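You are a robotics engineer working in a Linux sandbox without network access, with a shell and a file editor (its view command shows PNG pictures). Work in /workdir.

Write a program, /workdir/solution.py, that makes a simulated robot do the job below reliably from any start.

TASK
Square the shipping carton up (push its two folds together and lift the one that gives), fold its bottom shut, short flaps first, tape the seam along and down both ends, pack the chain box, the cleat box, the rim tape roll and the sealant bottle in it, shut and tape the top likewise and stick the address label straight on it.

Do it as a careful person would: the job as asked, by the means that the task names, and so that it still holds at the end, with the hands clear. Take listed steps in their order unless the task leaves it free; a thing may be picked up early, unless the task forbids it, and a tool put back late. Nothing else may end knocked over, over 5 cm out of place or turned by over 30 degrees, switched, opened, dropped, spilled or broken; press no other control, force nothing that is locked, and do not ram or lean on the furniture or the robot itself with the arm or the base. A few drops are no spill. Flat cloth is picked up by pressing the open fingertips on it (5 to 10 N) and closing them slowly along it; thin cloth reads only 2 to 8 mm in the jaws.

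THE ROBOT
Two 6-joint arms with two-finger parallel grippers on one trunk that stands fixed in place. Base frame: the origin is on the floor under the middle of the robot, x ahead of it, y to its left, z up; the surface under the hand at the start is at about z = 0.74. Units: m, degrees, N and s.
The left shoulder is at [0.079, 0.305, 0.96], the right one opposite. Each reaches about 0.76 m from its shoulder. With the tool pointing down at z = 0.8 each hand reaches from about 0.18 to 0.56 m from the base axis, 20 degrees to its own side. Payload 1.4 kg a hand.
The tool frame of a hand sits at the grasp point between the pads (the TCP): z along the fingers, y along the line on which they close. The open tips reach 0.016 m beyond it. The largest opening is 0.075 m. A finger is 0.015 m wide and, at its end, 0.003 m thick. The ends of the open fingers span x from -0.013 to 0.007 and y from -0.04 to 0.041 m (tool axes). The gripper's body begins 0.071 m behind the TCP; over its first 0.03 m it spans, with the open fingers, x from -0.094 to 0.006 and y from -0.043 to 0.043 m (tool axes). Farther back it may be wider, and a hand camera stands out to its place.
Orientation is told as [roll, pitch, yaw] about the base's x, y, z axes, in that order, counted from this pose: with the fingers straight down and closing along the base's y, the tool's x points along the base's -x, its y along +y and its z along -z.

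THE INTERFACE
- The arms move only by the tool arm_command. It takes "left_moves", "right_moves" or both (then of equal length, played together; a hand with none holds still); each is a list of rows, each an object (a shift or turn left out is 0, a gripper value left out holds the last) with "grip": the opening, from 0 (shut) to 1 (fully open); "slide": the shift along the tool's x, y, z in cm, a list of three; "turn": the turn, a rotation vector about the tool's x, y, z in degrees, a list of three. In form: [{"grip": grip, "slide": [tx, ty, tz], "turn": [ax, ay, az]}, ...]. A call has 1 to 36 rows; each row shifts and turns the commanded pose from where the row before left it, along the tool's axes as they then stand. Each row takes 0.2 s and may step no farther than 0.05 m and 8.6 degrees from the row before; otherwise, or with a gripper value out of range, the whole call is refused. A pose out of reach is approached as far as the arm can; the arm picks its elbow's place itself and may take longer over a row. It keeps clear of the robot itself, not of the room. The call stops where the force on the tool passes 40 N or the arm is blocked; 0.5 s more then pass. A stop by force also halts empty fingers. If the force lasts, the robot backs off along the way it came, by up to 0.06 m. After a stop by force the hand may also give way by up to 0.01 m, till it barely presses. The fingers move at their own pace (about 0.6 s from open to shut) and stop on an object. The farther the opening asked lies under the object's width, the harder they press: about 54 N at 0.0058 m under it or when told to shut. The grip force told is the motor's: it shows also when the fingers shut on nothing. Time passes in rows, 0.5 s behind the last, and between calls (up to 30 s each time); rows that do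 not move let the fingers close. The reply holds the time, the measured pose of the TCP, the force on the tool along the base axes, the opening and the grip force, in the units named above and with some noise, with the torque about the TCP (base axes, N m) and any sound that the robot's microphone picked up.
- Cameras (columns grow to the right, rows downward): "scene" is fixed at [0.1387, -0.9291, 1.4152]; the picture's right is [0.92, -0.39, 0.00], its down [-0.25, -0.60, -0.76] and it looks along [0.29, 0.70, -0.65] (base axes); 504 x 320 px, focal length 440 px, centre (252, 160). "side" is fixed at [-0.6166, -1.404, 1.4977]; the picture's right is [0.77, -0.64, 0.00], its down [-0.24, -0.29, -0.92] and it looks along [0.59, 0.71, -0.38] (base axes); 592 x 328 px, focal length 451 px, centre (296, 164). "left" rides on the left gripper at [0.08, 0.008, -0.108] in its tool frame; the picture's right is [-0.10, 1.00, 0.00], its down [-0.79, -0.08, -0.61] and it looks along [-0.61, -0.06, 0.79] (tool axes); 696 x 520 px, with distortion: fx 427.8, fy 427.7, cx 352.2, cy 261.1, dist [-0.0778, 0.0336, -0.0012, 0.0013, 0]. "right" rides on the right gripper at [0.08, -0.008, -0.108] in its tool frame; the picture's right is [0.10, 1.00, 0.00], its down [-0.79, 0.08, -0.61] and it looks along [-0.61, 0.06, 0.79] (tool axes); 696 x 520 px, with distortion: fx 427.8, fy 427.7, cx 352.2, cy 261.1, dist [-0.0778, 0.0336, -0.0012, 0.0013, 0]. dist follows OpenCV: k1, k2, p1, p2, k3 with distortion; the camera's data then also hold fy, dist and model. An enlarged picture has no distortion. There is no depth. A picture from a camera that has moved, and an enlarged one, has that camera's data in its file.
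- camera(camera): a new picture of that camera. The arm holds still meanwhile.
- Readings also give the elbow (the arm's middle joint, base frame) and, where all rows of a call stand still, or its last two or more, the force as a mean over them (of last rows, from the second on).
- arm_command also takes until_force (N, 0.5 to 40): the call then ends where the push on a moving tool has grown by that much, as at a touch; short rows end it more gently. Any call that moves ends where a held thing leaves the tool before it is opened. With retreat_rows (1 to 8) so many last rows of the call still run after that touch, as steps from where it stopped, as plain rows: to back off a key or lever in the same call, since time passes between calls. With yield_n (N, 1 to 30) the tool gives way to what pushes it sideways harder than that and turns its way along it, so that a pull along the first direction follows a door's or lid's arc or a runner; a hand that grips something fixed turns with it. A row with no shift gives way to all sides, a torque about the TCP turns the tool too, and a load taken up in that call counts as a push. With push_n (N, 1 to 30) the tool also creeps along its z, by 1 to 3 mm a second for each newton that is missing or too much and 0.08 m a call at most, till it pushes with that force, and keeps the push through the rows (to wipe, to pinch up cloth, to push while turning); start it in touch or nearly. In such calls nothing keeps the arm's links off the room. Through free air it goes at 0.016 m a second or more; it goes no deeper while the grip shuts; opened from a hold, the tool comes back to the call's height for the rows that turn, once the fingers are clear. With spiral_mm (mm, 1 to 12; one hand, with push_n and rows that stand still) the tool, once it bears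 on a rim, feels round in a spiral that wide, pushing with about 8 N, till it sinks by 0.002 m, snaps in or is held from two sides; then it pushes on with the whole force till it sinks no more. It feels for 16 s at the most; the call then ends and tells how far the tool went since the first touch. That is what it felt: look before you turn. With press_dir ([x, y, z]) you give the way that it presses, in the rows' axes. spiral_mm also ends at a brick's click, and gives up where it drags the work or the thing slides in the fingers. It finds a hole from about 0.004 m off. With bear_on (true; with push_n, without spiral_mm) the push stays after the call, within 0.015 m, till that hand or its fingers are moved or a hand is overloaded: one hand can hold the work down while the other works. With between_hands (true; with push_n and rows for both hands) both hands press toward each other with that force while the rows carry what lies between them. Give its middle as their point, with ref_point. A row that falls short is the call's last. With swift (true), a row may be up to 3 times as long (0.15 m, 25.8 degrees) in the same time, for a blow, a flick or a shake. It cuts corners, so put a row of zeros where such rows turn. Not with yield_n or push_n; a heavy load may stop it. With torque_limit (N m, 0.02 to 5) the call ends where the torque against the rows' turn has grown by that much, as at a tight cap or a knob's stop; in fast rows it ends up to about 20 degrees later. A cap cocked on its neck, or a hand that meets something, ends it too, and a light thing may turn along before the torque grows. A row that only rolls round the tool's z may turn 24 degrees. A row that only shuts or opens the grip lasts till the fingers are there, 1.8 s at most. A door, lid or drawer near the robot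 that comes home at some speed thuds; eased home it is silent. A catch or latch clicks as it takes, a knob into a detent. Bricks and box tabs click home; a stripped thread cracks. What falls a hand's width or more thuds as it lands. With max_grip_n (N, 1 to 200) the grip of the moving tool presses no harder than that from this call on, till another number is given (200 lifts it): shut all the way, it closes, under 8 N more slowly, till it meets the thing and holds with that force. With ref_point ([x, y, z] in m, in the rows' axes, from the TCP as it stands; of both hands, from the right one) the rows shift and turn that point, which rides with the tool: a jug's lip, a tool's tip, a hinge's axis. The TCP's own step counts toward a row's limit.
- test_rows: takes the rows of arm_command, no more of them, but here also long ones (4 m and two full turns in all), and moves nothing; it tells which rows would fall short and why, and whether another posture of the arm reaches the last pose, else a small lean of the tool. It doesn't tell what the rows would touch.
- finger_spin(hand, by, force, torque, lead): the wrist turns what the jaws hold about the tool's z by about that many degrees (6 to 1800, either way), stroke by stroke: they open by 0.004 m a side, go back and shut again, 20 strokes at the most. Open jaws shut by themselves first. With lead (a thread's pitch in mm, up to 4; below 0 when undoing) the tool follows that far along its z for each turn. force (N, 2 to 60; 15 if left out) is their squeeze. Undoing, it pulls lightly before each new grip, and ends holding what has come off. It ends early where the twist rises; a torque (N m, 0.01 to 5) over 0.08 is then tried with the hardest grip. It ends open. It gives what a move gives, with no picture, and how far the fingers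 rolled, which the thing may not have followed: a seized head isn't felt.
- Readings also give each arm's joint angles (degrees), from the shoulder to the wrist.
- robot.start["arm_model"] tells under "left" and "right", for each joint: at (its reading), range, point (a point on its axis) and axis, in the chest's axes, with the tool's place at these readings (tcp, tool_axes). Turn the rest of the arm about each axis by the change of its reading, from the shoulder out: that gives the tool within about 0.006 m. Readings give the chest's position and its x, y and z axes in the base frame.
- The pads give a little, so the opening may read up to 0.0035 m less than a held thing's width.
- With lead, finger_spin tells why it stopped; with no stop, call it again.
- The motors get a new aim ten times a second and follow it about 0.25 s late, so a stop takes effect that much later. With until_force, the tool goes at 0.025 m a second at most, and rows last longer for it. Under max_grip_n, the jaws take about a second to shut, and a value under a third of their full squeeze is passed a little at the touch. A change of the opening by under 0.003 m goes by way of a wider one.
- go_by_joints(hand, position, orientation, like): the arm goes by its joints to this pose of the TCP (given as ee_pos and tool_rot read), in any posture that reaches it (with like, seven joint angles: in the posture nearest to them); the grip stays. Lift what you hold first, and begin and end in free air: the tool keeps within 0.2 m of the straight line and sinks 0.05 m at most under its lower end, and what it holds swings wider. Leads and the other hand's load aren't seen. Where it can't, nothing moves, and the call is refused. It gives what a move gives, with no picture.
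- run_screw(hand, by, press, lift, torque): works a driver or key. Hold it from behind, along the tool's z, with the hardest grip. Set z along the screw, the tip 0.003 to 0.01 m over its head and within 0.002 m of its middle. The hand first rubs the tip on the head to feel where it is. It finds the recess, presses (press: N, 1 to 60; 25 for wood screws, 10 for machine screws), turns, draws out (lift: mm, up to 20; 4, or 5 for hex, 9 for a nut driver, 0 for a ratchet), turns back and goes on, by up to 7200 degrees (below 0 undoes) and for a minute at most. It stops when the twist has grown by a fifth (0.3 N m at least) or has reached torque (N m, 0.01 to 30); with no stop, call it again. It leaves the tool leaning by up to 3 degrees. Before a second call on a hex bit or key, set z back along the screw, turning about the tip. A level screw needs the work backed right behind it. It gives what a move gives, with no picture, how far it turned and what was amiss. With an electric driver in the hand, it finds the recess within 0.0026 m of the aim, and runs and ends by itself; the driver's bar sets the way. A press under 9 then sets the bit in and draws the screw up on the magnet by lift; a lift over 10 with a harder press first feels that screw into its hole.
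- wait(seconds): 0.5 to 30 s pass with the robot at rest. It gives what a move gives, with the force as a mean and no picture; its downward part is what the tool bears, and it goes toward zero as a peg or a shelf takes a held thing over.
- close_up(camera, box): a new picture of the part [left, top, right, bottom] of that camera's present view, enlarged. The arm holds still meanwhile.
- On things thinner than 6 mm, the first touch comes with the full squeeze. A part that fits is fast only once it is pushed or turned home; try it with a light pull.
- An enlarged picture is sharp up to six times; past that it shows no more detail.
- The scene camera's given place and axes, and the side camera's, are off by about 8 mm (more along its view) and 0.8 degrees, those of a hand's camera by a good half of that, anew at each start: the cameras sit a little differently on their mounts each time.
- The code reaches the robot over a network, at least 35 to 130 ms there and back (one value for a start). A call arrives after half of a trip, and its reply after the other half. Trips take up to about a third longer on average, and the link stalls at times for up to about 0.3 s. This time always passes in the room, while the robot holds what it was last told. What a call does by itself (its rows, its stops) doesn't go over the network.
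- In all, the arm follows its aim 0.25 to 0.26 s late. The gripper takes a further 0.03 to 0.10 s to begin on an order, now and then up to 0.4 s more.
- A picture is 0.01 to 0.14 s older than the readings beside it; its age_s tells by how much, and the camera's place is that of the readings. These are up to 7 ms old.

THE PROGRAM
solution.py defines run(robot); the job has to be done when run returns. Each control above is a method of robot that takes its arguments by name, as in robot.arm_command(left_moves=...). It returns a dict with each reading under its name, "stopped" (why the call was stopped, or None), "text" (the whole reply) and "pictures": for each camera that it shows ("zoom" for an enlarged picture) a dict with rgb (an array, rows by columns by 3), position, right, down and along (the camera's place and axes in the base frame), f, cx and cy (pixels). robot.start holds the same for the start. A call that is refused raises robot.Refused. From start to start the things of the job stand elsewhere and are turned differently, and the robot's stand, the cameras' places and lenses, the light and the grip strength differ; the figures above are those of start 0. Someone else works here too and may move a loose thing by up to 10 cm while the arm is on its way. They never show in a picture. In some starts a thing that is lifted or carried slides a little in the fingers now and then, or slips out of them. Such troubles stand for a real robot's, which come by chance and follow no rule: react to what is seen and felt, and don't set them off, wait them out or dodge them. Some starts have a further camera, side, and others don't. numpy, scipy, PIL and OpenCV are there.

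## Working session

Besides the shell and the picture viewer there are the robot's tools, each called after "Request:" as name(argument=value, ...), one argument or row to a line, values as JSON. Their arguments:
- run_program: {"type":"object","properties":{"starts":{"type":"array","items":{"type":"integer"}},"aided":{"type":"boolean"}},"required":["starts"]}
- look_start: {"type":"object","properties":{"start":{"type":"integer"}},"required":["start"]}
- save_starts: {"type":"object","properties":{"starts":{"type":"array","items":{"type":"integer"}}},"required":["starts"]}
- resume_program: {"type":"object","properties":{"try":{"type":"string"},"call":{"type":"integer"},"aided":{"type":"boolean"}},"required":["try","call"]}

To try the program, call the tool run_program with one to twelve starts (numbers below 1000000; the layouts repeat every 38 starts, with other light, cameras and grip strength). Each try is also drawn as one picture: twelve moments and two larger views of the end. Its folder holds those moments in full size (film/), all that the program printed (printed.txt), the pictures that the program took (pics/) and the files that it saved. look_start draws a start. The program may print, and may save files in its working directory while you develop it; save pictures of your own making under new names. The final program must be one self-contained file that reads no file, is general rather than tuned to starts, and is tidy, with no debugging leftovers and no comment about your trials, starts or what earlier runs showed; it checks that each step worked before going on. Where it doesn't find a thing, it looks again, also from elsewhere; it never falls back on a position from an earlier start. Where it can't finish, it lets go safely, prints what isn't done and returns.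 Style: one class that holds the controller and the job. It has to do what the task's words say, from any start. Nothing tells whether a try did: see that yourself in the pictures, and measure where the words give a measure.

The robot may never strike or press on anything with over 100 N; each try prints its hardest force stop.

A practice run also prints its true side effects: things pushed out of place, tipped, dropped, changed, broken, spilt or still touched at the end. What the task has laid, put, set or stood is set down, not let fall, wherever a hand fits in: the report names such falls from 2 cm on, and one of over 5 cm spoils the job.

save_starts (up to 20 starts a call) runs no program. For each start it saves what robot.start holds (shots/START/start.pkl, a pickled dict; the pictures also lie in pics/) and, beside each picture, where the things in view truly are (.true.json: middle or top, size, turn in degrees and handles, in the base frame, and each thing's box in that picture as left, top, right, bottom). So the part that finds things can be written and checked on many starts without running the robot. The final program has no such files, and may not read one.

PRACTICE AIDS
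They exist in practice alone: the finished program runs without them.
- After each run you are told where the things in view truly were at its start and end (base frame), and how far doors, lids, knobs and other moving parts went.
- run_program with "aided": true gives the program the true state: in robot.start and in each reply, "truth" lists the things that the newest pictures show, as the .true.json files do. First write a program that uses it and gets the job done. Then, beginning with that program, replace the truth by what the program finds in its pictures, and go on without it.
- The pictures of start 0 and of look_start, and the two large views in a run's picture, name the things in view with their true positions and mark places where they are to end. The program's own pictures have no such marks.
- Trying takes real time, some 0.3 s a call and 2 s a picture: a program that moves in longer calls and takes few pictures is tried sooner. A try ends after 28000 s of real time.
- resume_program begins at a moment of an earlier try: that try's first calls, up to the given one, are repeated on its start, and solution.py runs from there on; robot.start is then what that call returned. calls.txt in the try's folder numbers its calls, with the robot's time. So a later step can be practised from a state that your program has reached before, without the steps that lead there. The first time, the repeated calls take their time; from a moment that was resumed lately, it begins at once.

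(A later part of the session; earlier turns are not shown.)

```bash
cd /workdir && sed -n 420,800p job.py
```

```text
    def joints(self, hand):
        q = inverse(hand, *self.read_pose(hand))[0]
        return q + self.errors[hand][:6] - FLEX * wrap(inverse(hand, *self.sent[hand])[0] - q)

    def place(self, hand, q):
        """Working point and tool axes at these joint angles."""
        _, _, tcp, axes = forward(hand, q)
        return tcp + self.errors[hand][12:] / 1000 + axes @ self.point[hand], axes

    def pose(self, hand):
        return self.place(hand, self.joints(hand))

    def solve(self, hand, point, axes):
        return inverse(hand, point - axes @ self.point[hand] - self.errors[hand][12:] / 1000, axes)

    def margin(self, hand, poses):
        return min(self.solve(hand, *pose[:2])[1] for pose in poses)

    def work_with(self, hand, point):
        """Makes another point, given in tool axes, the one that poses refer to."""
        at, axes, force = self.goal[hand]
        self.goal[hand] = (at + axes @ (point - self.point[hand]), axes, force)
        self.point[hand] = point

    def levers(self, hand, q):
        """Joint torques per newton at the working point, and those that bear the load."""
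        points, joint_axes, tcp, axes = forward(hand, q)
        weight, centre = self.load[hand]
        return (np.cross(joint_axes, tcp + axes @ self.point[hand] - points),
                np.cross(joint_axes, tcp + axes @ centre - points)[:, 2] * weight)

    def aim(self, hand, point, axes, force):
        """The pose to command so that the soft joints hold the hand here, pressing with force."""
        q, _ = self.solve(hand, point, axes)
        levers, bearing = self.levers(hand, q)
        q = q - self.errors[hand][:6] + np.clip(np.degrees((levers @ force + bearing) / STIFFNESS), -TRAIL, TRAIL)
        return forward(hand, np.clip(q, LOW + 1, HIGH - 1))[2:]

    def felt(self, hand):
        """The force with which the hand presses, from how far its joints trail the command."""
        q = self.joints(hand)
        levers, bearing = self.levers(hand, q)
        trail = inverse(hand, *self.sent[hand])[0] + self.errors[hand][:6] - q
        trust = 1 / np.array([0.4, 0.6, 0.6, 0.12, 0.08, 0.05])
        return np.linalg.lstsq(levers * trust[:, None], (np.radians(trail) * STIFFNESS - bearing) * trust, rcond=None)[0]

    @staticmethod
    def between(starts, ends, step, swing):
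        """Cuts the ways of the hands from one pose and force to the next into equally many pieces."""
        turns = {hand: turn_between(starts[hand][1], ends[hand][1]) for hand in ends}
        count = max(max(np.linalg.norm(ends[hand][0] - starts[hand][0]) / step, np.linalg.norm(turns[hand]) / swing,
                        np.linalg.norm(ends[hand][2] - starts[hand][2]) / 3) for hand in ends)
        count = max(int(np.ceil(count - 1e-6)), 1)
        return [{hand: (starts[hand][0] * (1 - a) + ends[hand][0] * a,
                        starts[hand][1] @ spin(turns[hand] * a),
                        starts[hand][2] * (1 - a) + ends[hand][2] * a) for hand in ends}
                for a in np.arange(1, count + 1) / count]

    def move(self, ways, step=0.03, swing=7, grip=None):
        """Plays lists of (point, axes, force) for one or both hands."""
        rows = {hand: [] for hand in ways}
        for stage in zip(*ways.values()):
            ends = {hand: (np.asarray(s[0], float), s[1], np.asarray(s[2], float) if len(s) > 2 else NONE)
                    for hand, s in zip(ways, stage)}
            for piece in self.between(self.goal, ends, step, swing):
                self.goal.update(piece)
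                aims = {hand: (*self.aim(hand, *piece[hand]), NONE) for hand in ways}
                for row in self.between({hand: (*self.sent[hand], NONE) for hand in ways}, aims, 0.049, 8.5):
                    for hand, (tcp, axes, _) in row.items():
                        before, before_axes = self.sent[hand]
                        rows[hand].append({'slide': (before_axes.T @ (tcp - before) * 100).tolist(),
                                           'turn': turn_between(before_axes, axes).tolist()})
                        self.sent[hand] = tcp, axes
        for hand, opening in (grip or {}).items():
            rows[hand][0]['grip'] = opening
        for first in range(0, max(map(len, rows.values())), 36):
            self.command(**{hand + '_moves': rows[hand][first:first + 36] for hand in ways})

    def command(self, **arguments):
        reply = self.call('arm_command', **arguments)
        if reply['stopped'] or 'out of reach' in reply['text']:
            self.recover()
            raise Trouble(f'the arms stopped: {reply["stopped"] or "out of reach"}')

    def recover(self):
        """After a stop, works out from the motors' effort where the hands are now commanded to be."""
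        self.call('wait', seconds=1)
        self.adrift = set(HANDS)
        for hand in HANDS:
            q = inverse(hand, *self.read_pose(hand))[0]
            points, joint_axes, tcp, _ = forward(hand, q)
            effort = (np.cross(joint_axes, tcp - points) @ self.reading[hand + '_wrist_force']
                      + joint_axes @ self.reading[hand + '_ft_torque'])
            self.sent[hand] = forward(hand, q - np.degrees(effort / STIFFNESS) / (1 + FLEX))[2:]
            self.goal[hand] = (*self.pose(hand), self.felt(hand))

    def go(self, hand, point, axes=None, force=NONE, **options):
        self.move({hand: [(point, self.goal[hand][1] if axes is None else axes, force)]}, **options)

    def shift(self, hand, by, **options):
        point, axes, force = self.goal[hand]
        self.go(hand, point + by, axes, force, **options)

    def lag(self, hand, way):
        """How far the hand lags behind its goal along this way, and the force that would make up for it."""
        lag = (self.goal[hand][0] - self.pose(hand)[0]) @ way
        return lag, lag / np.sum((self.levers(hand, self.joints(hand))[0] @ way) ** 2 / STIFFNESS)

    def settle(self, hand, within=0.002):
        """Makes up for sag and friction till the hand is where it is meant to be."""
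        for _ in range(3):
            point, axes, force = self.goal[hand]
            miss = point - self.pose(hand)[0]
            if not within < np.linalg.norm(miss) < 0.03:
                break
            levers = self.levers(hand, self.joints(hand))[0]
            self.go(hand, point, axes, force + np.linalg.solve(levers.T @ (levers / STIFFNESS[:, None]), miss))

    def grip(self, hand, opening, force=200):
        self.command(**{hand + '_moves': [{'grip': min(opening, 1)}]}, max_grip_n=force)

    def obstacles(self, *but):
        return stack(self.fixtures + TRUNK + [box for name, pose in self.things.items() if name not in but for box in bounds(name, pose)])

    def body(self, hand, opening=None):
        return np.vstack([hand_balls(self.opening(hand) if opening is None else opening), self.cargo[hand]])

    def balls(self, hand, q, body):
        return arm_balls(hand, q, body) + [*self.errors[hand][12:] / 1000, 0]

    def other_arm(self, hand):
        other = HANDS[hand == 'left']
        q = self.solve(other, *self.goal[other][:2])[0]
        return np.vstack([self.balls(other, q, self.body(other)), pillar(other, q)])

    def room(self, hand, q, body, boxes, other):
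        """How far the arm keeps from the boxes, from the other arm and from itself."""
        balls = self.balls(hand, q, body)
        return min(box_gaps(balls, boxes).min(), ball_gap(balls, other), ball_gap(balls[:len(body) + 3], pillar(hand, q)))

    def fit(self, hand, poses, body, boxes):
        """How well the hand fits at these poses, its very tips on the table if need be: millimetres of room or degrees of reach."""
        solved = [self.solve(hand, *pose[:2]) for pose in poses]
        margin = min(margin for _, margin in solved) - 4
        if margin < 0:
            return margin - 50
        lift = np.outer(np.r_[body[:, 3] < 0.003, np.zeros(len(ARM_BALLS))], [0, 0, 0.01, 0])
        return min(margin, *(box_gaps(self.balls(hand, q, body) + lift, boxes).min() * 1000 for q, _ in solved))

    def route(self, hand, end):
        """Joint angles along a way from the hand's goal to the joint angles end that keeps clear of everything."""
        def room(q):
            return self.room(hand, q, body, boxes, other), forward(hand, q)[2]

        def clear(way, wanted):
            for q in way[self.random.permutation(len(way))]:
                gap, at = room(q)
                if gap < min(wanted, *(g - 0.002 + 0.25 * np.linalg.norm(at - p) for g, p in ends)):
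                    return False
            return True

        def through(knots):
            return np.vstack([np.linspace(a, b, 2 + int(np.abs((b - a) * SWAY).max() / 1.5))[1:] for a, b in zip(knots, knots[1:])])

        body, boxes, other = self.body(hand), self.obstacles(), self.other_arm(hand)
        start = self.solve(hand, *self.goal[hand][:2])[0]
        ends = [room(start), room(end)]
        for wanted in (0.03, 0.015, 0.005):
            best, shortest = None, np.inf
            for attempt in range(1500):
                stops = [[], [0.5], [0.1, 0.9], [0.05, 0.5, 0.95]][attempt and 1 + attempt % 3]
                spread = min(0.03 * attempt + 2, 25) / SWAY
                knots = [start, *(np.clip(start + (end - start) * a + self.random.normal(0, spread * min(a, 1 - a) ** 0.5),
                                          LOW + [8, 8, 30, 8, 12, 8], HIGH - [8, 8, 8, 8, 12, 8]) for a in stops), end]
                length = np.linalg.norm(np.diff(knots, axis=0) * SWAY, axis=1).sum()
                if length < shortest and clear(through(knots), wanted):
                    best, shortest, found = through(knots), length, attempt
                if best is not None and (found == 0 or attempt > found + 150):
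                    break
            if best is not None:
                return best
        raise Trouble(f'the {hand} arm finds no clear way')

    def travel(self, hand, point, axes, grip=None):
        """Goes through free air to this pose; the jaws close before the way, or open after it."""
        end, margin = self.solve(hand, np.asarray(point, float), axes)
        if margin < -3:
            raise Trouble(f'the {hand} arm cannot reach far enough')
        wider = 0 if grip is None else grip * SPAN - self.opening(hand)
        if wider < -0.002:
            self.grip(hand, grip)
        self.move({hand: [self.place(hand, q) for q in self.route(hand, end)[::-2][::-1]]}, step=0.045, swing=8)
        if hand in self.adrift or np.linalg.norm(self.pose(hand)[0] - point) > 0.02:
            tcp, axes = self.sent[hand]
            self.call('go_by_joints', hand=hand, position=tcp.tolist(),
                      orientation=Rotation.from_matrix(axes @ DOWN).as_euler('xyz', degrees=True).tolist())
            self.adrift.discard(hand)
        if wider > 0.002:
            self.grip(hand, grip)

    def rest(self, hand):
        """Takes the hand off to its side, out of the other's way and out of the cameras' sight."""
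        self.work_with(hand, TIP)
        point = np.array([0.05, 0.58 * SIDE[hand], 0.98])
        if hand in self.adrift or np.linalg.norm(self.goal[hand][0] - point) > 0.01:
            self.travel(hand, point, tool(90 * SIDE[hand], 0, 0, 180))

    # ---- seeing ----

    def camera_place(self, view, errors=None):
        errors = self.errors[view.camera] if errors is None else errors
        if view.joints is None:
            return view.position + errors[6:9] / 1000, spin(errors[9:12]) @ view.axes
        _, _, tcp, axes = forward(view.camera, view.joints + errors[:6])
        return tcp + errors[12:] / 1000 + axes @ (view.position + errors[6:9] / 1000), axes @ spin(errors[9:12]) @ view.axes

    def view_of(self, camera, picture):
        """A picture made ready for measuring: its lens, its place, what the robot hides in it and its colours."""
        view = SimpleNamespace(
            camera=camera, rgb=picture['rgb'], position=np.array(picture['position']), joints=None,
            axes=Rotation.from_matrix(np.column_stack([picture[k] for k in ('right', 'down', 'along')])).as_matrix(),
            focal=np.array([picture['f'], picture.get('fy', picture['f'])]), centre=np.array([picture['cx'], picture['cy']]) - 0.5,
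            distortion=picture.get('dist', [0] * 4)[:4], free=np.full(picture['rgb'].shape[:2], 255, np.uint8))
        if camera in HANDS:
            tcp, axes = self.read_pose(camera)
            view.position, view.axes = (view.position - tcp) @ axes + self.mount[camera], axes.T @ view.axes
            for part in finger_shape(self.opening(camera))[0]:
                paint(view.free, pixels(view, (view.position, view.axes), part), 0)
            view.joints, view.free = inverse(camera, tcp, axes)[0], cv2.erode(view.free, np.ones((9, 9)))
            view.free[round(len(view.free) * 0.77):] = 0
        place = self.camera_place(view)
        rim = np.array([place[1] @ heading(a) for a in range(0, 360, 45)])
        for hand in set(HANDS) - {camera}:
            q = self.joints(hand)
            balls = self.balls(hand, q, hand_balls(self.opening(hand)))
            for group in *np.split(balls, [15, 30, 42, 46, 51, 53]), *np.split(pillar(hand, q)[[0, 1, 1, -1]], 2):
                group = group[(group[:, :3] - place[0]) @ place[1][:, 2] > 0.02]
                if len(group):
                    paint(view.free, pixels(view, place, (group[:, None, :3] + (group[:, 3, None, None] + 0.008) * rim).reshape(-1, 3)), 0)
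        logs = np.log(cv2.GaussianBlur(view.rgb.astype(np.float32), (0, 0), 0.7) + 5)
        tint = np.array([logs[..., 0] - logs[..., 1], logs[..., 2] - logs[..., 1]])
        grey = (np.hypot(*tint) < 0.27) & (view.free > 0) & (logs[..., 1] > 3.7) & (logs.max(2) < 5.5)
        view.tint = (tint - np.median(tint[:, grey], axis=1)[:, None, None] if grey.any() else tint).astype(np.float16)
        spots = pixels(view, place, block(np.arange(0.32, 0.58, 0.005), np.arange(-0.6, 0.5, 0.005), [TABLE]))[None]
        table = sample(view.rgb, spots)[sample(grey.astype(np.uint8), spots) > 0]
        view.brightness = float(np.median(table if len(table) > 50 else view.rgb))
        return view

    def search(self, name, guess, views, reach, turns):
        """The pose near a guess, shifted within reach and turned, at which the thing's colours match the views best."""
        corners = solids(name, guess)[0]
        size = np.linalg.norm(corners - guess[:3], axis=1).max()
        cell = max(size / 25, 0.003)
        height, half = (corners[:, 2].max() * 2 + corners[:, 2].min()) / 3, int((size * 1.5 + 0.02) / cell)
        steps = np.arange(-half - int(reach / cell), half + int(reach / cell) + 1) * cell
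        plane = block(guess[0] + steps, guess[1] + steps, [height]).reshape(len(steps), -1, 3)
        scores, witnesses = np.zeros((len(turns), len(steps) - 2 * half, len(steps) - 2 * half)), 2
        shapes = [solids(name, np.r_[guess[:3], guess[3] + by, guess[4:]]) for by in turns]
        for view in views:
            place = self.camera_place(view)
            spots = pixels(view, place, plane)
            free = sample(view.free, spots) > 200
            seen = (sample(colour_map(view, SHAPES[name][0]), spots) - 0.3) * free
            witnesses = witnesses + cv2.blur(free.astype(np.float32), (half, half))[half:-half, half:-half]
            for score, (corners, parts) in zip(scores, shapes if free.any() else []):
                rays = corners - place[0]
                shadow = place[0] + rays * (height - place[0][2]) / np.minimum(rays[:, 2:], -0.02)
                image = render((2 * half + 1,) * 2, (shadow - guess[:3])[:, 1::-1] / cell + half, corners, parts, place[0])
                inside = (image == 2).astype(np.float32)
                around = np.maximum(cv2.dilate(inside, np.ones((7, 7))), image == 1) - inside
                weights = inside / max(inside.sum(), 1) - 0.8 * around / max(around.sum(), 1)
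                score += cv2.matchTemplate(seen.astype(np.float32), weights.astype(np.float32), cv2.TM_CCORR)
        k, i, j = np.unravel_index((scores / witnesses).argmax(), scores.shape)
        return np.r_[guess[0] + steps[i + half], guess[1] + steps[j + half], guess[2], guess[3] + turns[k], guess[4:]]

    def search_card(self, guess, views, reach):
        """The pose near a guess at which the leaning card's foot and sides stand out best."""
        steps, turns, scores = np.arange(-reach, reach, 0.01), range(-15, 16, 5), 0
        places = guess[:3] + block(steps, steps, [0])
        for view, (out, sign) in itertools.product(views, ((-0.009, 1), (0.009, -1))):
            white = (colour_map(view, 'white') - 0.5) * (view.free > 0)
            rim = np.vstack([block([-out], np.linspace(-0.2, 0.2, 8), [0]), block((0.02, 0.06, 0.1, 0.14), (0.21 + out, -0.21 - out), [0])])
            rims = np.vstack([rim @ axes_of(np.r_[NONE, by, guess[4:]]).T for by in turns])
            scores = scores + sign * sample(white, pixels(view, self.camera_place(view), places[:, None] + rims))
        i, k = divmod(scores.reshape(-1, len(rim)).sum(1).argmax(), len(turns))
        return np.r_[places[i], turns[k], guess[4:]]

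    def sight(self, name, pose, view, reach, boxes):
        """Finds the thing's outline in a view, within reach (metres) of where this pose would put it and not behind the boxes."""
        place = self.camera_place(view)
        corners, parts = solids(name, pose)
        spots = pixels(view, place, corners)
        scale = view.focal[0] / np.linalg.norm(pose[:3] - place[0])
        image = render(view.free.shape, spots, corners, parts, place[0])
        pieces = [(0, 1, 0.5)]
        for a, b, _ in (part for part in parts if part[2]):
            hull = a + cv2.convexHull(spots[a:b].astype(np.float32), returnPoints=False)[:, 0]
            for i, j in zip(hull, np.roll(hull, -1)):
                count = int(min(np.linalg.norm(spots[j] - spots[i]) / 7 + 0.7, 60))
                pieces += [(i, j, (k + 0.5) / count) for k in range(count)]
        first, second, share = (np.array(column) for column in zip(*pieces))
        mix = np.zeros((len(share), len(corners)))
        mix[range(len(share)), first], mix[range(len(share)), second] = 1 - share, share
        at, normals = pixels(view, place, mix @ corners), (spots[second] - spots[first]) @ [[0, -1], [1, 0]]
        normals /= np.linalg.norm(normals, axis=1, keepdims=True) + 1e-9
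        span = max(reach * scale, 2.5)
        steps = np.arange(-int(2 * span) - 4, int(2 * span) + 5) / 2
        lines = at[:, None] + normals[:, None] * steps[:, None]
        shown = sample(image, at[:, None] + normals[:, None] * [[-1.5], [2]]) == 2
        free = sample(view.free, lines) > 250
        visible = shown[:, 0] & ~shown[:, 1] & free[:, np.abs(steps) <= 3].all(1)
        if boxes and visible.any():
            visible[visible] = ~hidden(mix[visible] @ corners, place[0], boxes)
        if not visible.any():
            return SimpleNamespace(view=view, at=[], visible=0)
        slope = -gaussian_filter1d(sample(colour_map(view, SHAPES[name][0]), lines), 2, axis=1, order=1, mode='nearest')
        slope *= cv2.erode(free.astype(np.uint8), np.ones((1, 7))) * (np.abs(steps) <= span)
        best = np.clip((slope * np.exp(-0.5 * (steps / span) ** 2)).argmax(1), 2, len(steps) - 3)
        peak = np.take_along_axis(slope, best[:, None] + np.arange(-2, 3), 1).clip(1e-9) ** 2
        found = visible & (peak[:, 2] > 0.035 ** 2)
        at = at + normals * (steps[best] + peak @ np.arange(-2, 3) / peak.sum(1) / 2)[:, None]
        return SimpleNamespace(view=view, place=place, mix=mix[found], at=at[found], normals=normals[found], visible=visible.sum(),
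                               noise=max(span / 5, 0.001 * scale, 0.7))

    def adjust(self, fits, cameras=()):
        """Fits the poses of things, and the models of these cameras, to the outlines seen; notes how sure and how good each fit is."""
        def misses(values):
            *poses, rest = np.split(values, ends)
            errors = dict(zip(cameras, rest.reshape(-1, 15)))
            places = {key: self.camera_place(view, errors[view.camera]) for key, view in views.items() if view.camera in errors}
            shapes = [solids(fit.name, pose)[0] for fit, pose in zip(fits, poses)]
            return [np.concatenate([NONE[:0], *(((pixels(s.view, places.get(id(s.view), s.place), s.mix @ corners) - s.at) * s.normals).sum(1)
                                                / s.noise for s in fit.sights if len(s.at))]) for fit, corners in zip(fits, shapes)]

        views, ends = {id(s.view): s.view for fit in fits for s in fit.sights}, np.cumsum([len(fit.pose) for fit in fits])
        values = np.concatenate([fit.pose for fit in fits] + [self.errors[camera] for camera in cameras])
        usual = np.concatenate([fit.guess for fit in fits] + [np.zeros(15 * len(cameras))])
        spread = np.concatenate([fit.doubt for fit in fits] + [ARM_DOUBT if camera in HANDS else FIXED_DOUBT for camera in cameras])
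        units = np.diag(spread)[spread > 0]
        for lenience in (30, 8, 3, 1.5) if cameras and len(fits) == 1 else (3, 1.5):
            miss = np.concatenate(misses(values))
            slopes = np.array([np.concatenate(misses(values + 0.001 * u)) - miss for u in units]) / 0.001
            weights = 0.25 / (1 + (miss / lenience) ** 2) ** 2
            spreads = np.linalg.inv(slopes * weights @ slopes.T + np.eye(len(units)))
            values = values - spreads @ (slopes @ (weights * miss) + (values - usual)[spread > 0] / spread[spread > 0]) @ units
        self.errors.update(zip(cameras, values[ends[-1]:].reshape(-1, 15)))
        for fit, pose, unsure, miss in zip(fits, np.split(values, ends), np.split(np.diag(units.T @ spreads @ units) ** 0.5, ends), misses(values)):
            fit.pose, fit.unsure, fit.visible = pose, max(unsure[:2]), sum(s.visible for s in fit.sights)
            fit.share = (np.abs(miss) < 3).sum() / max(fit.visible, 12)

    def look_again(self, fit, views, reach):
        boxes = self.obstacles(fit.name) if fit.name != 'fingers' else None
        fit.sights = [self.sight(fit.name, fit.pose, view, reach, boxes) for view in views]

    def refine(self, name, guess, doubt, views, reaches=(0.012, 0.006, 0.004)):
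        fit = SimpleNamespace(name=name, pose=guess, guess=guess, doubt=doubt)
        for reach in reaches:
            self.look_again(fit, views, reach)
            self.adjust([fit])
        return fit

    def find_fingers(self, hand, picture):
        """Works out from where its own fingers show how a hand's camera sits on its mount."""
        view = self.view_of(hand, picture)
        view.joints, view.free[:round(len(view.free) * 0.74)] = None, 255
        fit = self.refine('fingers', np.r_[np.zeros(6), self.opening(hand)], np.r_[[0.005] * 3, np.zeros(4)], [view],
                          (0.015, 0.012, 0.006, 0.003, 0.002, 0.001))
        self.mount[hand] = -fit.pose[:3]

    def calibrate(self, pose, views):
        """Works out from views of the flat carton how the arms and cameras differ from what they tell."""
        flat = SimpleNamespace(name='flat carton', pose=pose, guess=pose, doubt=np.array([0.05, 0.05, 0, 10, 0, 0, 0]), sights=[])
        for view in views:
            own = self.search(flat.name, pose, [view], 0.06, range(-10, 11, 2))
            own = self.refine(flat.name, own, np.array([0.02, 0.02, 0.01, 3, 3, 3, 0]), [view], (0.02, 0.012, 0.006, 0.003))
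            flat.sights += own.sights * bool(own.share > 0.55)
        self.adjust([flat], tuple(self.errors))
        self.look_again(flat, views, 0.005)
        self.adjust([flat], tuple(self.errors))
        return flat
```

```bash
cd /workdir && sed -n 800,1200p job.py
```

```text
        return flat

    def recalibrate(self, views):
        """Makes the models of the arms and cameras agree on all things in these views."""
        fits = [SimpleNamespace(name=name, pose=pose, guess=pose, doubt=doubt_of(name, pose)) for name, pose in self.things.items()]
        for reach in (0.008, 0.005, 0.004):
            for fit in fits:
                self.look_again(fit, views, reach)
            self.adjust(fits, tuple(self.errors))
        self.things = {fit.name: fit.pose for fit in fits}
        self.goal = {hand: (*self.pose(hand), NONE) for hand in HANDS}

    # ---- looking for things ----

    def picture(self, hand):
        return self.view_of(hand, self.call('camera', camera=hand)['pictures'][hand])

    def overviews(self, points):
        """Enlarged pictures of these points from the fixed cameras."""
        views = []
        for camera in sorted(set(self.lenses) - set(HANDS)):
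            lens = self.lenses[camera]
            spots, size = pixels(lens, self.camera_place(lens), points), np.array(lens.free.shape[::-1])
            if ((spots > 0) & (spots < size)).all(1).any():
                half = size * np.clip(1.25 * max(np.ptp(spots, axis=0) / size), 0.2, 1) / 2
                middle = np.clip((spots.max(0) + spots.min(0)) / 2, half, size - half)
                box = np.r_[middle - half, middle + half].round().astype(int).tolist()
                views.append(self.view_of(camera, self.call('close_up', camera=camera, box=box)['pictures']['zoom']))
        return views

    def peer(self, hand, points, others=(), but=None):
        """Pictures these points from a place that is clear of everything and unlike those of the other views."""
        lens, body, other = self.lenses[hand], self.body(hand, SPAN), self.other_arm(hand)
        boxes, screens, middle = self.obstacles(), self.obstacles(but), (points.max(0) + points.min(0)) / 2
        now, taken = self.solve(hand, *self.goal[hand][:2])[0], [view.joints for view in others if view.camera == hand]
        near, options = 0.17 + 0.4 * np.linalg.norm(np.ptp(points, axis=0)), []
        for slant, bearing, roll, tilt, distance in self.random.uniform([0, 0, 0, 8, near], [60, 360, 360, 22, near + 0.15], (1500, 5)):
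            ray = heading(bearing) * sin(slant) - Z * cos(slant)
            eye, camera = middle - ray * distance, frame(ray, heading(roll)) @ turn(X, -tilt)
            axes = camera @ lens.axes.T
            pose = eye + axes @ (self.point[hand] - lens.position), axes
            q, margin = self.solve(hand, *pose)
            if margin > 10:
                shown = (sample(lens.free, pixels(lens, (eye, camera), points)[None]) > 0).mean()
                novelty = min([70, *(np.linalg.norm((q - old) * SWAY ** 0.5) for old in taken)])
                options.append((shown + 0.008 * novelty - 0.0015 * np.linalg.norm((q - now) * SWAY), q, pose, eye))
        best = None, -np.inf
        for worth, q, pose, eye in sorted(options, key=lambda option: -option[0]):
            if worth > best[1] and self.room(hand, q, body, boxes, other) > 0.045:
                worth -= hidden(points + Z * 0.005, eye, screens).mean() + (ball_gap(np.linspace([*middle, 0.03], [*eye, 0], 12), other) < 0)
                best = max(best, (pose, worth), key=lambda option: option[1])
        if best[0] is None:
            return []
        self.travel(hand, *best[0], grip=1)
        return [self.picture(hand)]

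    def find(self, name, views, guesses, reach=0.12, swing=180):
        """Looks for a thing in these views, around the guesses at its pose, and notes where it is; tells whether it was found."""
        fits = []
        for guess in guesses:
            doubt = doubt_of(name, guess)
            if name == 'card':
                searched = self.search_card(guess, views, reach)
            else:
                searched = self.search(name, guess, views, reach, range(-swing, swing + 1, 6) if doubt[3] else [0])
                searched = self.search(name, searched, views, 0.04, range(-6, 7, 3) if doubt[3] else [0])
            starts = [guess, searched] + [searched + np.r_[NONE, 180, 0, 0]] * (swing >= 90) if name.endswith('box') else [guess, searched]
            fits += [self.refine(name, start, doubt, views) for start in starts]
            best = max(fits, key=lambda fit: fit.share - (fit.unsure > 0.003))
            if best.share > 0.85:
                break
        if best.share < 0.55 or best.unsure > 0.003:
            return False
        self.things[name] = best.pose
        return True

    def look_for(self, name, guesses=None, swing=180):
        """Finds a thing that may have moved, from more and more places."""
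        guesses, views = guesses or [self.things[name]], []
        points = solids(name, guesses[0])[0]
        points = points[::len(points) // 30 + 1]
        hands = ['right'] if name == 'tape gun' else HANDS if 'carton' in name else [HANDS[bool(guesses[0][1] < -0.1)]]
        for hand in set(HANDS) - set(hands):
            self.rest(hand)
        for attempt in range(4):
            around = points + (points - guesses[0][:3]) * [1, 1, 0] * attempt * 0.04 / np.abs(points - guesses[0][:3]).max()
            for hand in hands:
                views += self.peer(hand, around, views, name)
            if attempt % 2 == 0:
                views += self.overviews(around)
            if views and self.find(name, views, guesses, 0.12 + 0.1 * attempt, swing):
                return self.things[name]
        raise Trouble(f'the {name} is not to be found')

    def glance(self, name, hand):
        """Finds a thing once more from where the hand is about to take it, and gives that as a turn and a shift of the hand."""
        before = self.things[name]
        fit = self.refine(name, before, doubt_of(name, before) / 4, [self.picture(hand)])
        if fit.share < 0.5 and fit.visible > 15:
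            raise Trouble(f'the {name} is not where it was')
        after = self.things[name] = fit.pose
        turned = turn(Z, after[3] - before[3])
        return lambda point, axes: (np.r_[after[:2], before[2]] + turned @ (point - before[:3]), turned @ axes)

    def check_unmoved(self, name):
        """Makes sure that the carton is still there, now that the hands have come."""
        pose = self.things[name]
        fit = self.refine(name, pose, doubt_of(name, pose) / 3, [self.picture(hand) for hand in HANDS] + self.overviews(solids(name, pose)[0]))
        if fit.share < 0.4 or np.linalg.norm(fit.pose[:2] - pose[:2]) > 0.008:
            raise Trouble(f'the {name} is not where it was')

    def map_table(self, views):
        """Finds the table's front edge, and how far each spot of it is from things that are none of the job's."""
        cells = block(np.arange(0, 1, CELL), np.arange(-0.8, 0.8, CELL), [TABLE]).reshape(round(1 / CELL), -1, 3)
        bare, steps = np.zeros(cells.shape[:2], bool), []
        for view in views:
            spots = pixels(view, self.camera_place(view), cells)
            seen = sample(view.free, spots) > 250
            logs = np.log(sample(view.rgb, spots) + 5.)
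            tint = np.hypot(*(sample(part.astype(np.float32), spots) for part in view.tint))
            bare |= seen & (tint < 0.1) & (np.abs(logs.mean(2) - np.log(view.brightness + 5) + 0.1) < 0.35)
            steps.append(np.where(seen[2:] & seen[:-2], np.abs(logs[2:] - logs[:-2]).max(2).clip(0, 0.25), np.nan))
        steps, rows = np.array(steps), np.arange(round(0.1 / CELL), round(0.36 / CELL))
        self.front = (1 + rows[(np.nansum(steps, (0, 2)) / (np.isfinite(steps).sum((0, 2)) + 100))[rows].argmax()]) * CELL
        boxes = stack(box for name, pose in self.things.items() for box in bounds(name, pose))
        known = np.array([box_gaps(np.insert(row + Z * 0.01, 3, 0.02, axis=1), boxes) < 0 for row in cells])
        bare = cv2.morphologyEx((bare | known | (cells[..., 0] < self.front + 0.015)).astype(np.uint8), cv2.MORPH_CLOSE, np.ones((3, 3)))
        self.bare = cv2.distanceTransform(bare, cv2.DIST_L2, 5) * CELL

    def clutter_gap(self, balls):
        """How far those of the balls that are low over the table keep from other people's things."""
        low = balls[balls[:, 2] - balls[:, 3] < TABLE + 0.035]
        return (sample(self.bare, (low[None, :, 1::-1] + [0.8, 0]) / CELL)[0] - low[:, 3]).min() if len(low) else 1

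    def survey(self):
        """Pictures the table from many places, calibrates the arms and cameras, and finds everything."""
        if not self.lenses:
            for hand in HANDS:
                self.find_fingers(hand, self.robot.start['pictures'][hand])
            self.lenses = {camera: self.view_of(camera, picture) for camera, picture in self.robot.start['pictures'].items()}
        self.things, self.fixtures, views = {}, [TABLE_TOP], list(self.lenses.values())
        flat = self.search('flat carton', np.array([0.45, -0.2, TABLE, -90, 0, 0, 2]), views, 0.25, range(-60, 61, 6))
        corners = solids('flat carton', flat)[0][::3]
        card = np.array([corners[:, 0].max(), flat[1] - 0.05, TABLE, 0, -60, 0])
        self.fixtures = [(TABLE_TOP[0] + Z * 0.08, *TABLE_TOP[1:]), *(bounds('card', card + np.r_[Y * y, NONE])[0] for y in (-0.2, 0.2, 0.6))]
        self.rest('left')
        for _ in range(5):
            views += self.peer('right', corners, views)
        for _ in range(2):
            views += self.peer('right', block((0.33, 0.63), flat[1] - np.array([0.25, 0.45]), [TABLE]), views)
        self.rest('right')
        views += self.overviews(corners) + self.overviews(block((0.3, 0.8), (-0.6, 0.4), (TABLE, TABLE + 0.1)))
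        for _ in range(4):
            views += self.peer('left', corners, views)
        for y in (0.2, 0.3, 0.4, 0.5):
            views += self.peer('left', block((0.3, 0.45, 0.6), flat[1] + y + np.array([-0.1, 0.1]), [TABLE]), views)
        self.fixtures = [TABLE_TOP]
        fit = self.calibrate(flat, views)
        if fit.share < 0.5:
            raise Trouble('the flat carton is not to be found')
        self.things['flat carton'], self.goal = fit.pose, {hand: (*self.pose(hand), NONE) for hand in HANDS}
        guesses = {'card': (card + np.r_[0.04, np.zeros(5)], 0.2, 0), 'tape gun': ([0.48, flat[1] - 0.4, TABLE + 0.029, 0, 0, 0], 0.2, 180),
                   'address label': ([0.55, flat[1] + 0.3, TABLE + 0.075, -90, 0, 0], 0.22, 60),
                   **{name: ([0.45, flat[1] + 0.3, TABLE + half[2], 0, 0, 0], 0.26, 90) for name, (half, _, _) in GOODS.items()}}
        for name, (guess, reach, swing) in guesses.items():
            if not self.find(name, views, [np.array(guess)], reach, swing):
                self.look_for(name, [np.array(guess)], swing)
        self.recalibrate(views)
        self.fixtures += bounds('card', np.r_[self.things['card'][:3] + Y * CARD_SPACING, card[3:]])
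        self.map_table(views)

    # ---- the carton ----

    @property
    def carton(self):
        """The standing carton: the middle of its top, and the bearing of its seam."""
        pose = self.things['carton']
        return np.r_[pose[:2], TABLE + pose[6] + WALL] + heading(pose[3] + 90) * pose[8], pose[3]

    def look_at_carton(self):
        return self.look_for('carton', swing=30)

    @staticmethod
    def at_fold(hand, flat, lean, angle=2, back=0., up=0.):
        """Pose of a fingertip's leading corner at its fold; the right hand comes upright as its fold rises."""
        along = heading(flat[3])
        if hand == 'left':
            at = Z * 0.003 - along * LONG
        else:
            at = Z * (0.004 + GABLE * sin(angle)) + along * (LONG + GABLE * cos(angle))
            lean = lean[0], np.interp(angle, (25, 80), (lean[1], -8))
        return np.r_[flat[:2], TABLE] + at - along * back * SIDE[hand] + Z * up, tool(flat[3] + 90, *lean, 180 + 20 * SIDE[hand])

    def fold_leans(self, flat, boxes):
        """How well the hands can push at the folds, and how they lean for it."""
        def worth(hand, lean):
            poses = [self.at_fold(hand, flat, lean, angle, 0.008) for angle in ((2,) if hand == 'left' else (flat[6], 80, 140))]
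            trail = np.degrees(self.levers(hand, self.solve(hand, *poses[0])[0])[0] @ heading(flat[3]) * 18 / STIFFNESS)
            return (min(self.fit(hand, poses, body, boxes), 8) - 2 * max(np.abs(trail).max() - TRAIL + 1, 0)
                    - abs(lean[0] - 15) / 25 - abs(abs(lean[1]) - 38) / 15)

        body, best = hand_balls(0), {}
        for hand, sideways in (('left', (26, 32, 38)), ('right', range(-50, -20, 5))):
            self.work_with(hand, CORNER * [1, -SIDE[hand], 1])
            best[hand] = max((worth(hand, lean), lean) for lean in itertools.product(range(0, 46, 5), sideways))
            self.work_with(hand, TIP)
        return min(value for value, _ in best.values()), {hand: lean for hand, (_, lean) in best.items()}

    def best_shift(self, flat):
        """How far the flat carton is to be slid to the right so that the hands and the opening walls have room."""
        boxes, best = self.obstacles('flat carton', *GOODS), (-np.inf, 0)
        wall = block(np.linspace(0.03, GABLE, 9), np.linspace(-0.125, 0.125, 13), [0])
        swept = np.vstack([wall @ [unit(Z - X), Y, Z] - X * LONG, wall + X * LONG + Z * 0.01]) @ axes_of(flat).T
        for by in (0, -0.03, 0.03, -0.06, 0.06, -0.09, 0.09):
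            shifted = flat + np.r_[heading(flat[3]) * by, np.zeros(4)]
            room = 1000 * box_gaps(np.insert(shifted[:3] + swept, 3, 0, axis=1), boxes).min()
            if min(room, 4) - 30 * abs(by) > best[0]:
                best = max(best, (min(room, 4, self.fold_leans(shifted, boxes)[0]) - 30 * abs(by), by))
        return best[1]

    def nudge(self, flat, by):
        """Slides the flat carton to the right, or to the left, with one fingertip."""
        def way(aside, sideways, lean):
            start = flat[:3] + axes_of(flat) @ [-LONG - 0.003 if by > 0 else LONG + GABLE + 0.003, aside, 0.003]
            return [(start + along * shift + Z * up, tool(flat[3] + 90, lean, -sideways * SIDE[hand], 180))
                    for shift, up in ((-ahead, 0.03), (-ahead, 0), (by, 0), (by - ahead, 0.03))]

        hand, along, ahead, boxes = HANDS[by < 0], heading(flat[3]), math.copysign(0.006, by), self.obstacles('flat carton')
        self.work_with(hand, CORNER * [1, 0, 1])
        poses = max(itertools.starmap(way, itertools.product((0, -0.02, -0.04), (0, 10, 20), (15, 5, 25, 35, 45))),
                    key=lambda poses: min(self.fit(hand, poses, hand_balls(0), boxes), 5))
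        self.travel(hand, *poses[0], grip=0)
        self.go(hand, *poses[1], step=0.008)
        self.settle(hand)
        self.move({hand: [(*pose, self.goal[hand][2]) for pose in poses[2:]]}, step=0.008)
        self.work_with(hand, TIP)
        self.things['flat carton'] = flat + np.r_[along * by, np.zeros(4)]

    def open_up(self, flat):
        """Pushes the folds together till the right one rises, and bends it on so far that it springs back square."""
        def tip(hand, angle=2, force=NONE, back=0., up=0.):
            return *self.at_fold(hand, flat, leans[hand], angle, back + backs[hand], up + ups[hand]), force

        def push(angle, force, step=0.008):
            way = unit(along * (2 * LONG + GABLE * cos(angle)) + Z * GABLE * sin(angle))
            self.move({'left': [tip('left', angle, along * force * (way @ along) - Z * (3 + force / 5))],
                       'right': [tip('right', angle, lift - way * force)]}, step=step)
            return np.linalg.norm(self.pose('right')[0] - self.pose('left')[0])

        def rise(hand):
            return self.pose(hand)[0][2] - self.goal[hand][0][2]

        along, first, hardest = heading(flat[3]), flat[6], min(17.5 + self.failures, 20)
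        leans, backs, ups = self.fold_leans(flat, self.obstacles('flat carton'))[1], dict.fromkeys(HANDS, 0.), dict.fromkeys(HANDS, 0.)
        for hand in HANDS:
            self.work_with(hand, CORNER * [1, -SIDE[hand], 1])
            self.travel(hand, *tip(hand, first, NONE, 0.01, 0.03)[:2], grip=0)
        self.check_unmoved('flat carton')
        self.move({'left': [tip('left', 2, NONE, 0.002, 0.008), tip('left', 2, -Z * 3, 0.002)]}, step=0.005)
        if rise('left') > 0.008:
            raise Trouble('the left hand does not get down to its fold')
        ups['left'] = rise('left')
        if first < 10:
            lowest = 0.006 * abs(tip('right')[1][2, 1]) - 0.009
            self.move({'right': [tip('right', 2, NONE, 0.01, 0.003), tip('right', 2, -Z * 2.5, 0.01, lowest)]}, step=0.005)
            ups['right'] = rise('right')
        ups['right'] += self.random.uniform(-0.0015, 0.0015) * bool(self.failures)
        self.go('right', *tip('right', first, NONE, 0.005))
        self.settle('right', 0.001)
        lift, backs['right'] = self.goal['right'][2] * Z, -0.004
        forces = {8: hardest, 16: hardest - 1, 25: 15, 36: 12, 48: 9.5, 64: 7, 80: 5.5, 95: 5}
        for share in (0, 0.1, 0.3, 0.6, 1):
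            shut = push(first, share * np.interp(first, list(forces), list(forces.values())), 0.002)
            for hand in HANDS:
                backs[hand] -= 0.001 + np.clip((self.pose(hand)[0] - self.goal[hand][0]) @ along * SIDE[hand], -0.01, 0.01)
            if first < 10 and shut < 0.34:
                raise Trouble('a fingertip has slipped over its fold')
        for angle in (angle for angle in forces if angle > first):
            span = push(angle, forces[angle])
            if angle == 48 and first < 10 and not shut - 0.055 < span < shut - 0.015:
                for lower in (25, 2):
                    push(lower, 8)
                raise Trouble('the carton does not open')
        self.things['flat carton'] = np.r_[flat[:6], 87]
        angle += np.clip(np.degrees((self.goal['right'][0] - self.pose('right')[0]) @ along / GABLE), -5, 12)
        ups['right'] += np.clip(self.pose('right')[0][2] - tip('right', angle)[0][2], -0.005, 0.005)
        self.move({'left': [tip('left', 2, -Z * 2)], 'right': [tip('right', angle + 2, -along * 1.5 - Z * 9)]}, step=0.008)
        self.move({'left': [tip('left', 2, NONE, 0.002, 0.003), tip('left', 2, NONE, 0.012, 0.03), tip('left', 2, NONE, 0.04, 0.11)]}, step=0.015)
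        self.rest('left')
        self.move({'right': [tip('right', angle, -along - Z * force) for angle, force in ((112, 7), (122, 5), (135, 4))]}, step=0.006)
        for angle in (143, 150, 157):
            self.go('right', *tip('right', angle, -along - Z * 3), step=0.006)
            if rise('right') > 0.006:
                break
        self.call('wait', seconds=4)
        self.move({'right': [tip('right', 130, -Z * 1.2), tip('right', 100, -Z * 0.8)]}, step=0.006)
        self.go('right', *tip('right', 95, NONE, 0, 0.04))
        self.work_with('right', TIP)

    def square(self):
        for _ in range(5):
            known = self.things['flat carton']
            flat = self.look_for('flat carton', [np.r_[known[:6], angle] for angle in sorted((2, 25, 45, 65, 87), key=lambda a: abs(a - known[6]))], 30)
            if flat[6] > 81:
                break
            by = self.best_shift(flat) if flat[6] < 10 else 0
            if by:
                self.nudge(flat, by)
            else:
                self.open_up(flat)
        else:
            raise Trouble('the carton does not stay square')
        del self.things['flat carton']
        self.things['carton'] = np.r_[flat[:3] + axes_of(flat) @ [SHORT * cos(flat[6]), WALL / 2 + FLAP, SHORT + BOARD / 2],
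                                      flat[3] + 180, 0, -90, FLAP, 90 - flat[6], np.zeros(5)]

    def stand_up(self):
        """Pinches the upper flap of the lying carton and stands the carton on the spot."""
        def way(side, first):
            poses = []
            for a, b, lift, tilt, pitch in STANDING_UP:
                along = heading(bearing + (SEAM - 90 - bearing) * b)
                axes = frame(along * cos(max(pitch, first)) - Z * sin(max(pitch, first)), cross(along, Z) * side)
                at = (start + (end - start) * a + along * (width * sin(tilt) - length * cos(tilt))
                      + Z * (lift + length * sin(tilt) + width * cos(tilt)))
                poses.append((at - (axes[:, 2] if tilt else along) * 0.048, axes))
            return [(poses[0][0] - poses[0][1][:, 2] * 0.06, poses[0][1]), *poses]

        lying = self.look_at_carton()
        if abs(lying[7]) > 20:
            raise Trouble('the carton is not square')
        width, length, bearing = 2 * SHORT, lying[6] + WALL, wrap(lying[3] - 90)
        start, end = np.r_[lying[:2], TABLE + 0.001] - heading(lying[3]) * SHORT * sin(lying[7]), SPOT - heading(SEAM - 90) * SHORT
        self.rest('left')
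        self.work_with('right', NONE)
        poses = max((way(side, first) for first in (30, 35, 40, 45) for side in (1, -1)), key=lambda w: min(self.margin('right', w), 8))
        self.travel('right', *poses[0], grip=0.8)
        self.check_unmoved('carton')
        self.go('right', *poses[1], step=0.012)
        self.grip('right', 0)
        self.things['carton'] = np.r_[SPOT, SEAM, 0, 0, lying[6:]]
        self.move({'right': poses[2:]}, step=0.015, swing=4)
        self.grip('right', 0.45)
        self.shift('right', -self.goal['right'][1][:, 2] * 0.055)
        self.work_with('right', TIP)

    def lay_down(self):
        """Takes the carton between two fingertips, off its middle, so that it swings onto its side as it is lifted."""
        def pivot(hand, across, height, force, away=0.):
            out = heading(seam) * SIDE[hand]
            return (centre + heading(seam - 90) * across + Z * height + out * (LONG + 0.004 + away),
                    tool(seam, *PIVOT_LEANS[hand]), -out * force)

        standing = self.look_at_carton()
        centre, seam = np.r_[self.carton[0][:2], TABLE], standing[3]
        self.rest('right')
        for hand in HANDS:
            self.travel(hand, *pivot(hand, -0.04, 0.118, 0, 0.025)[:2], grip=0)
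        self.check_unmoved('carton')
        self.move({hand: [pivot(hand, *stage) for stage in LAYING_DOWN] for hand in HANDS}, step=0.007)
        self.things['carton'] = np.r_[centre + heading(seam - 90) * 0.093 + Z * (SHORT + BOARD / 2), seam, 0, -90, np.zeros(7)]

    def hinge(self, hand, long):
        """Middle of the hinge of this hand's long or short flap, and the way outwards there."""
        top, seam = self.carton
        out = heading(seam - 90 * long) * SIDE[hand]
        return top - Z * 0.004 * (not long) + out * (SHORT if long else LONG), out

    def on_flap(self, hand, long, angle, force=0., away=0., radius=0.057):
        """Pose and force of a fingertip on the outside of this hand's long or short flap."""
        seam = self.carton[1]
        hinge, out = self.hinge(hand, long)
        along, normal = Z * cos(angle) - out * sin(angle), out * cos(angle) + Z * sin(angle)
        aside = heading(seam - 90) * 0.005 * (not long)
        axes = tool(seam, *blend((LONG_LEANS if long else SHORT_LEANS)[hand], angle))
        return hinge + aside + along * radius + normal * (BOARD / 2 + proud(axes, normal) + away), axes, -normal * force

    def fold(self, long, hands, last):
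        """Folds flaps step by step, pushing as hard as they need. A hand without a flap backs the wall across from it."""
        extra = dict.fromkeys(hands, 0)
        for angle in (0, 10, 20, 29, *np.linspace(40, last, last // 14)):
            usual = (6.5 if long else 4.7) * min(angle / 22, 1)
            for _ in range(6):
                ways = {hand: [self.on_flap(hand, long, angle, usual + extra[hand])] for hand in hands}
                for backer in set(HANDS) - set(hands):
                    out = self.hinge(backer, long)[1]
                    ways[backer] = [self.on_flap(backer, long, 0, ways[hands[0]][0][2] @ out, radius=-0.012)]
                self.move(ways, step=0.008)
                lags = []
                for hand in hands:
                    lag, missing = self.lag(hand, self.on_flap(hand, long, angle, 1)[2])
                    extra[hand] = np.clip(extra[hand] + missing, -min(usual, 2), 7 * (angle > 0))
                    lags.append(lag)
                if max(lags) < 0.005 + 0.005 * (long and angle > 75) or angle == 0:
                    break
            else:
                raise Trouble('a flap does not give')
        self.call('wait', seconds=9)
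        rest = 0.6 * last
        self.move({hand: [*(self.on_flap(hand, long, rest + (last - rest) * a, usual * a) for a in (0.75, 0.5, 0.25, 0)),
                          self.on_flap(hand, long, rest - 8, away=0.01)] for hand in hands}, step=0.012)
```

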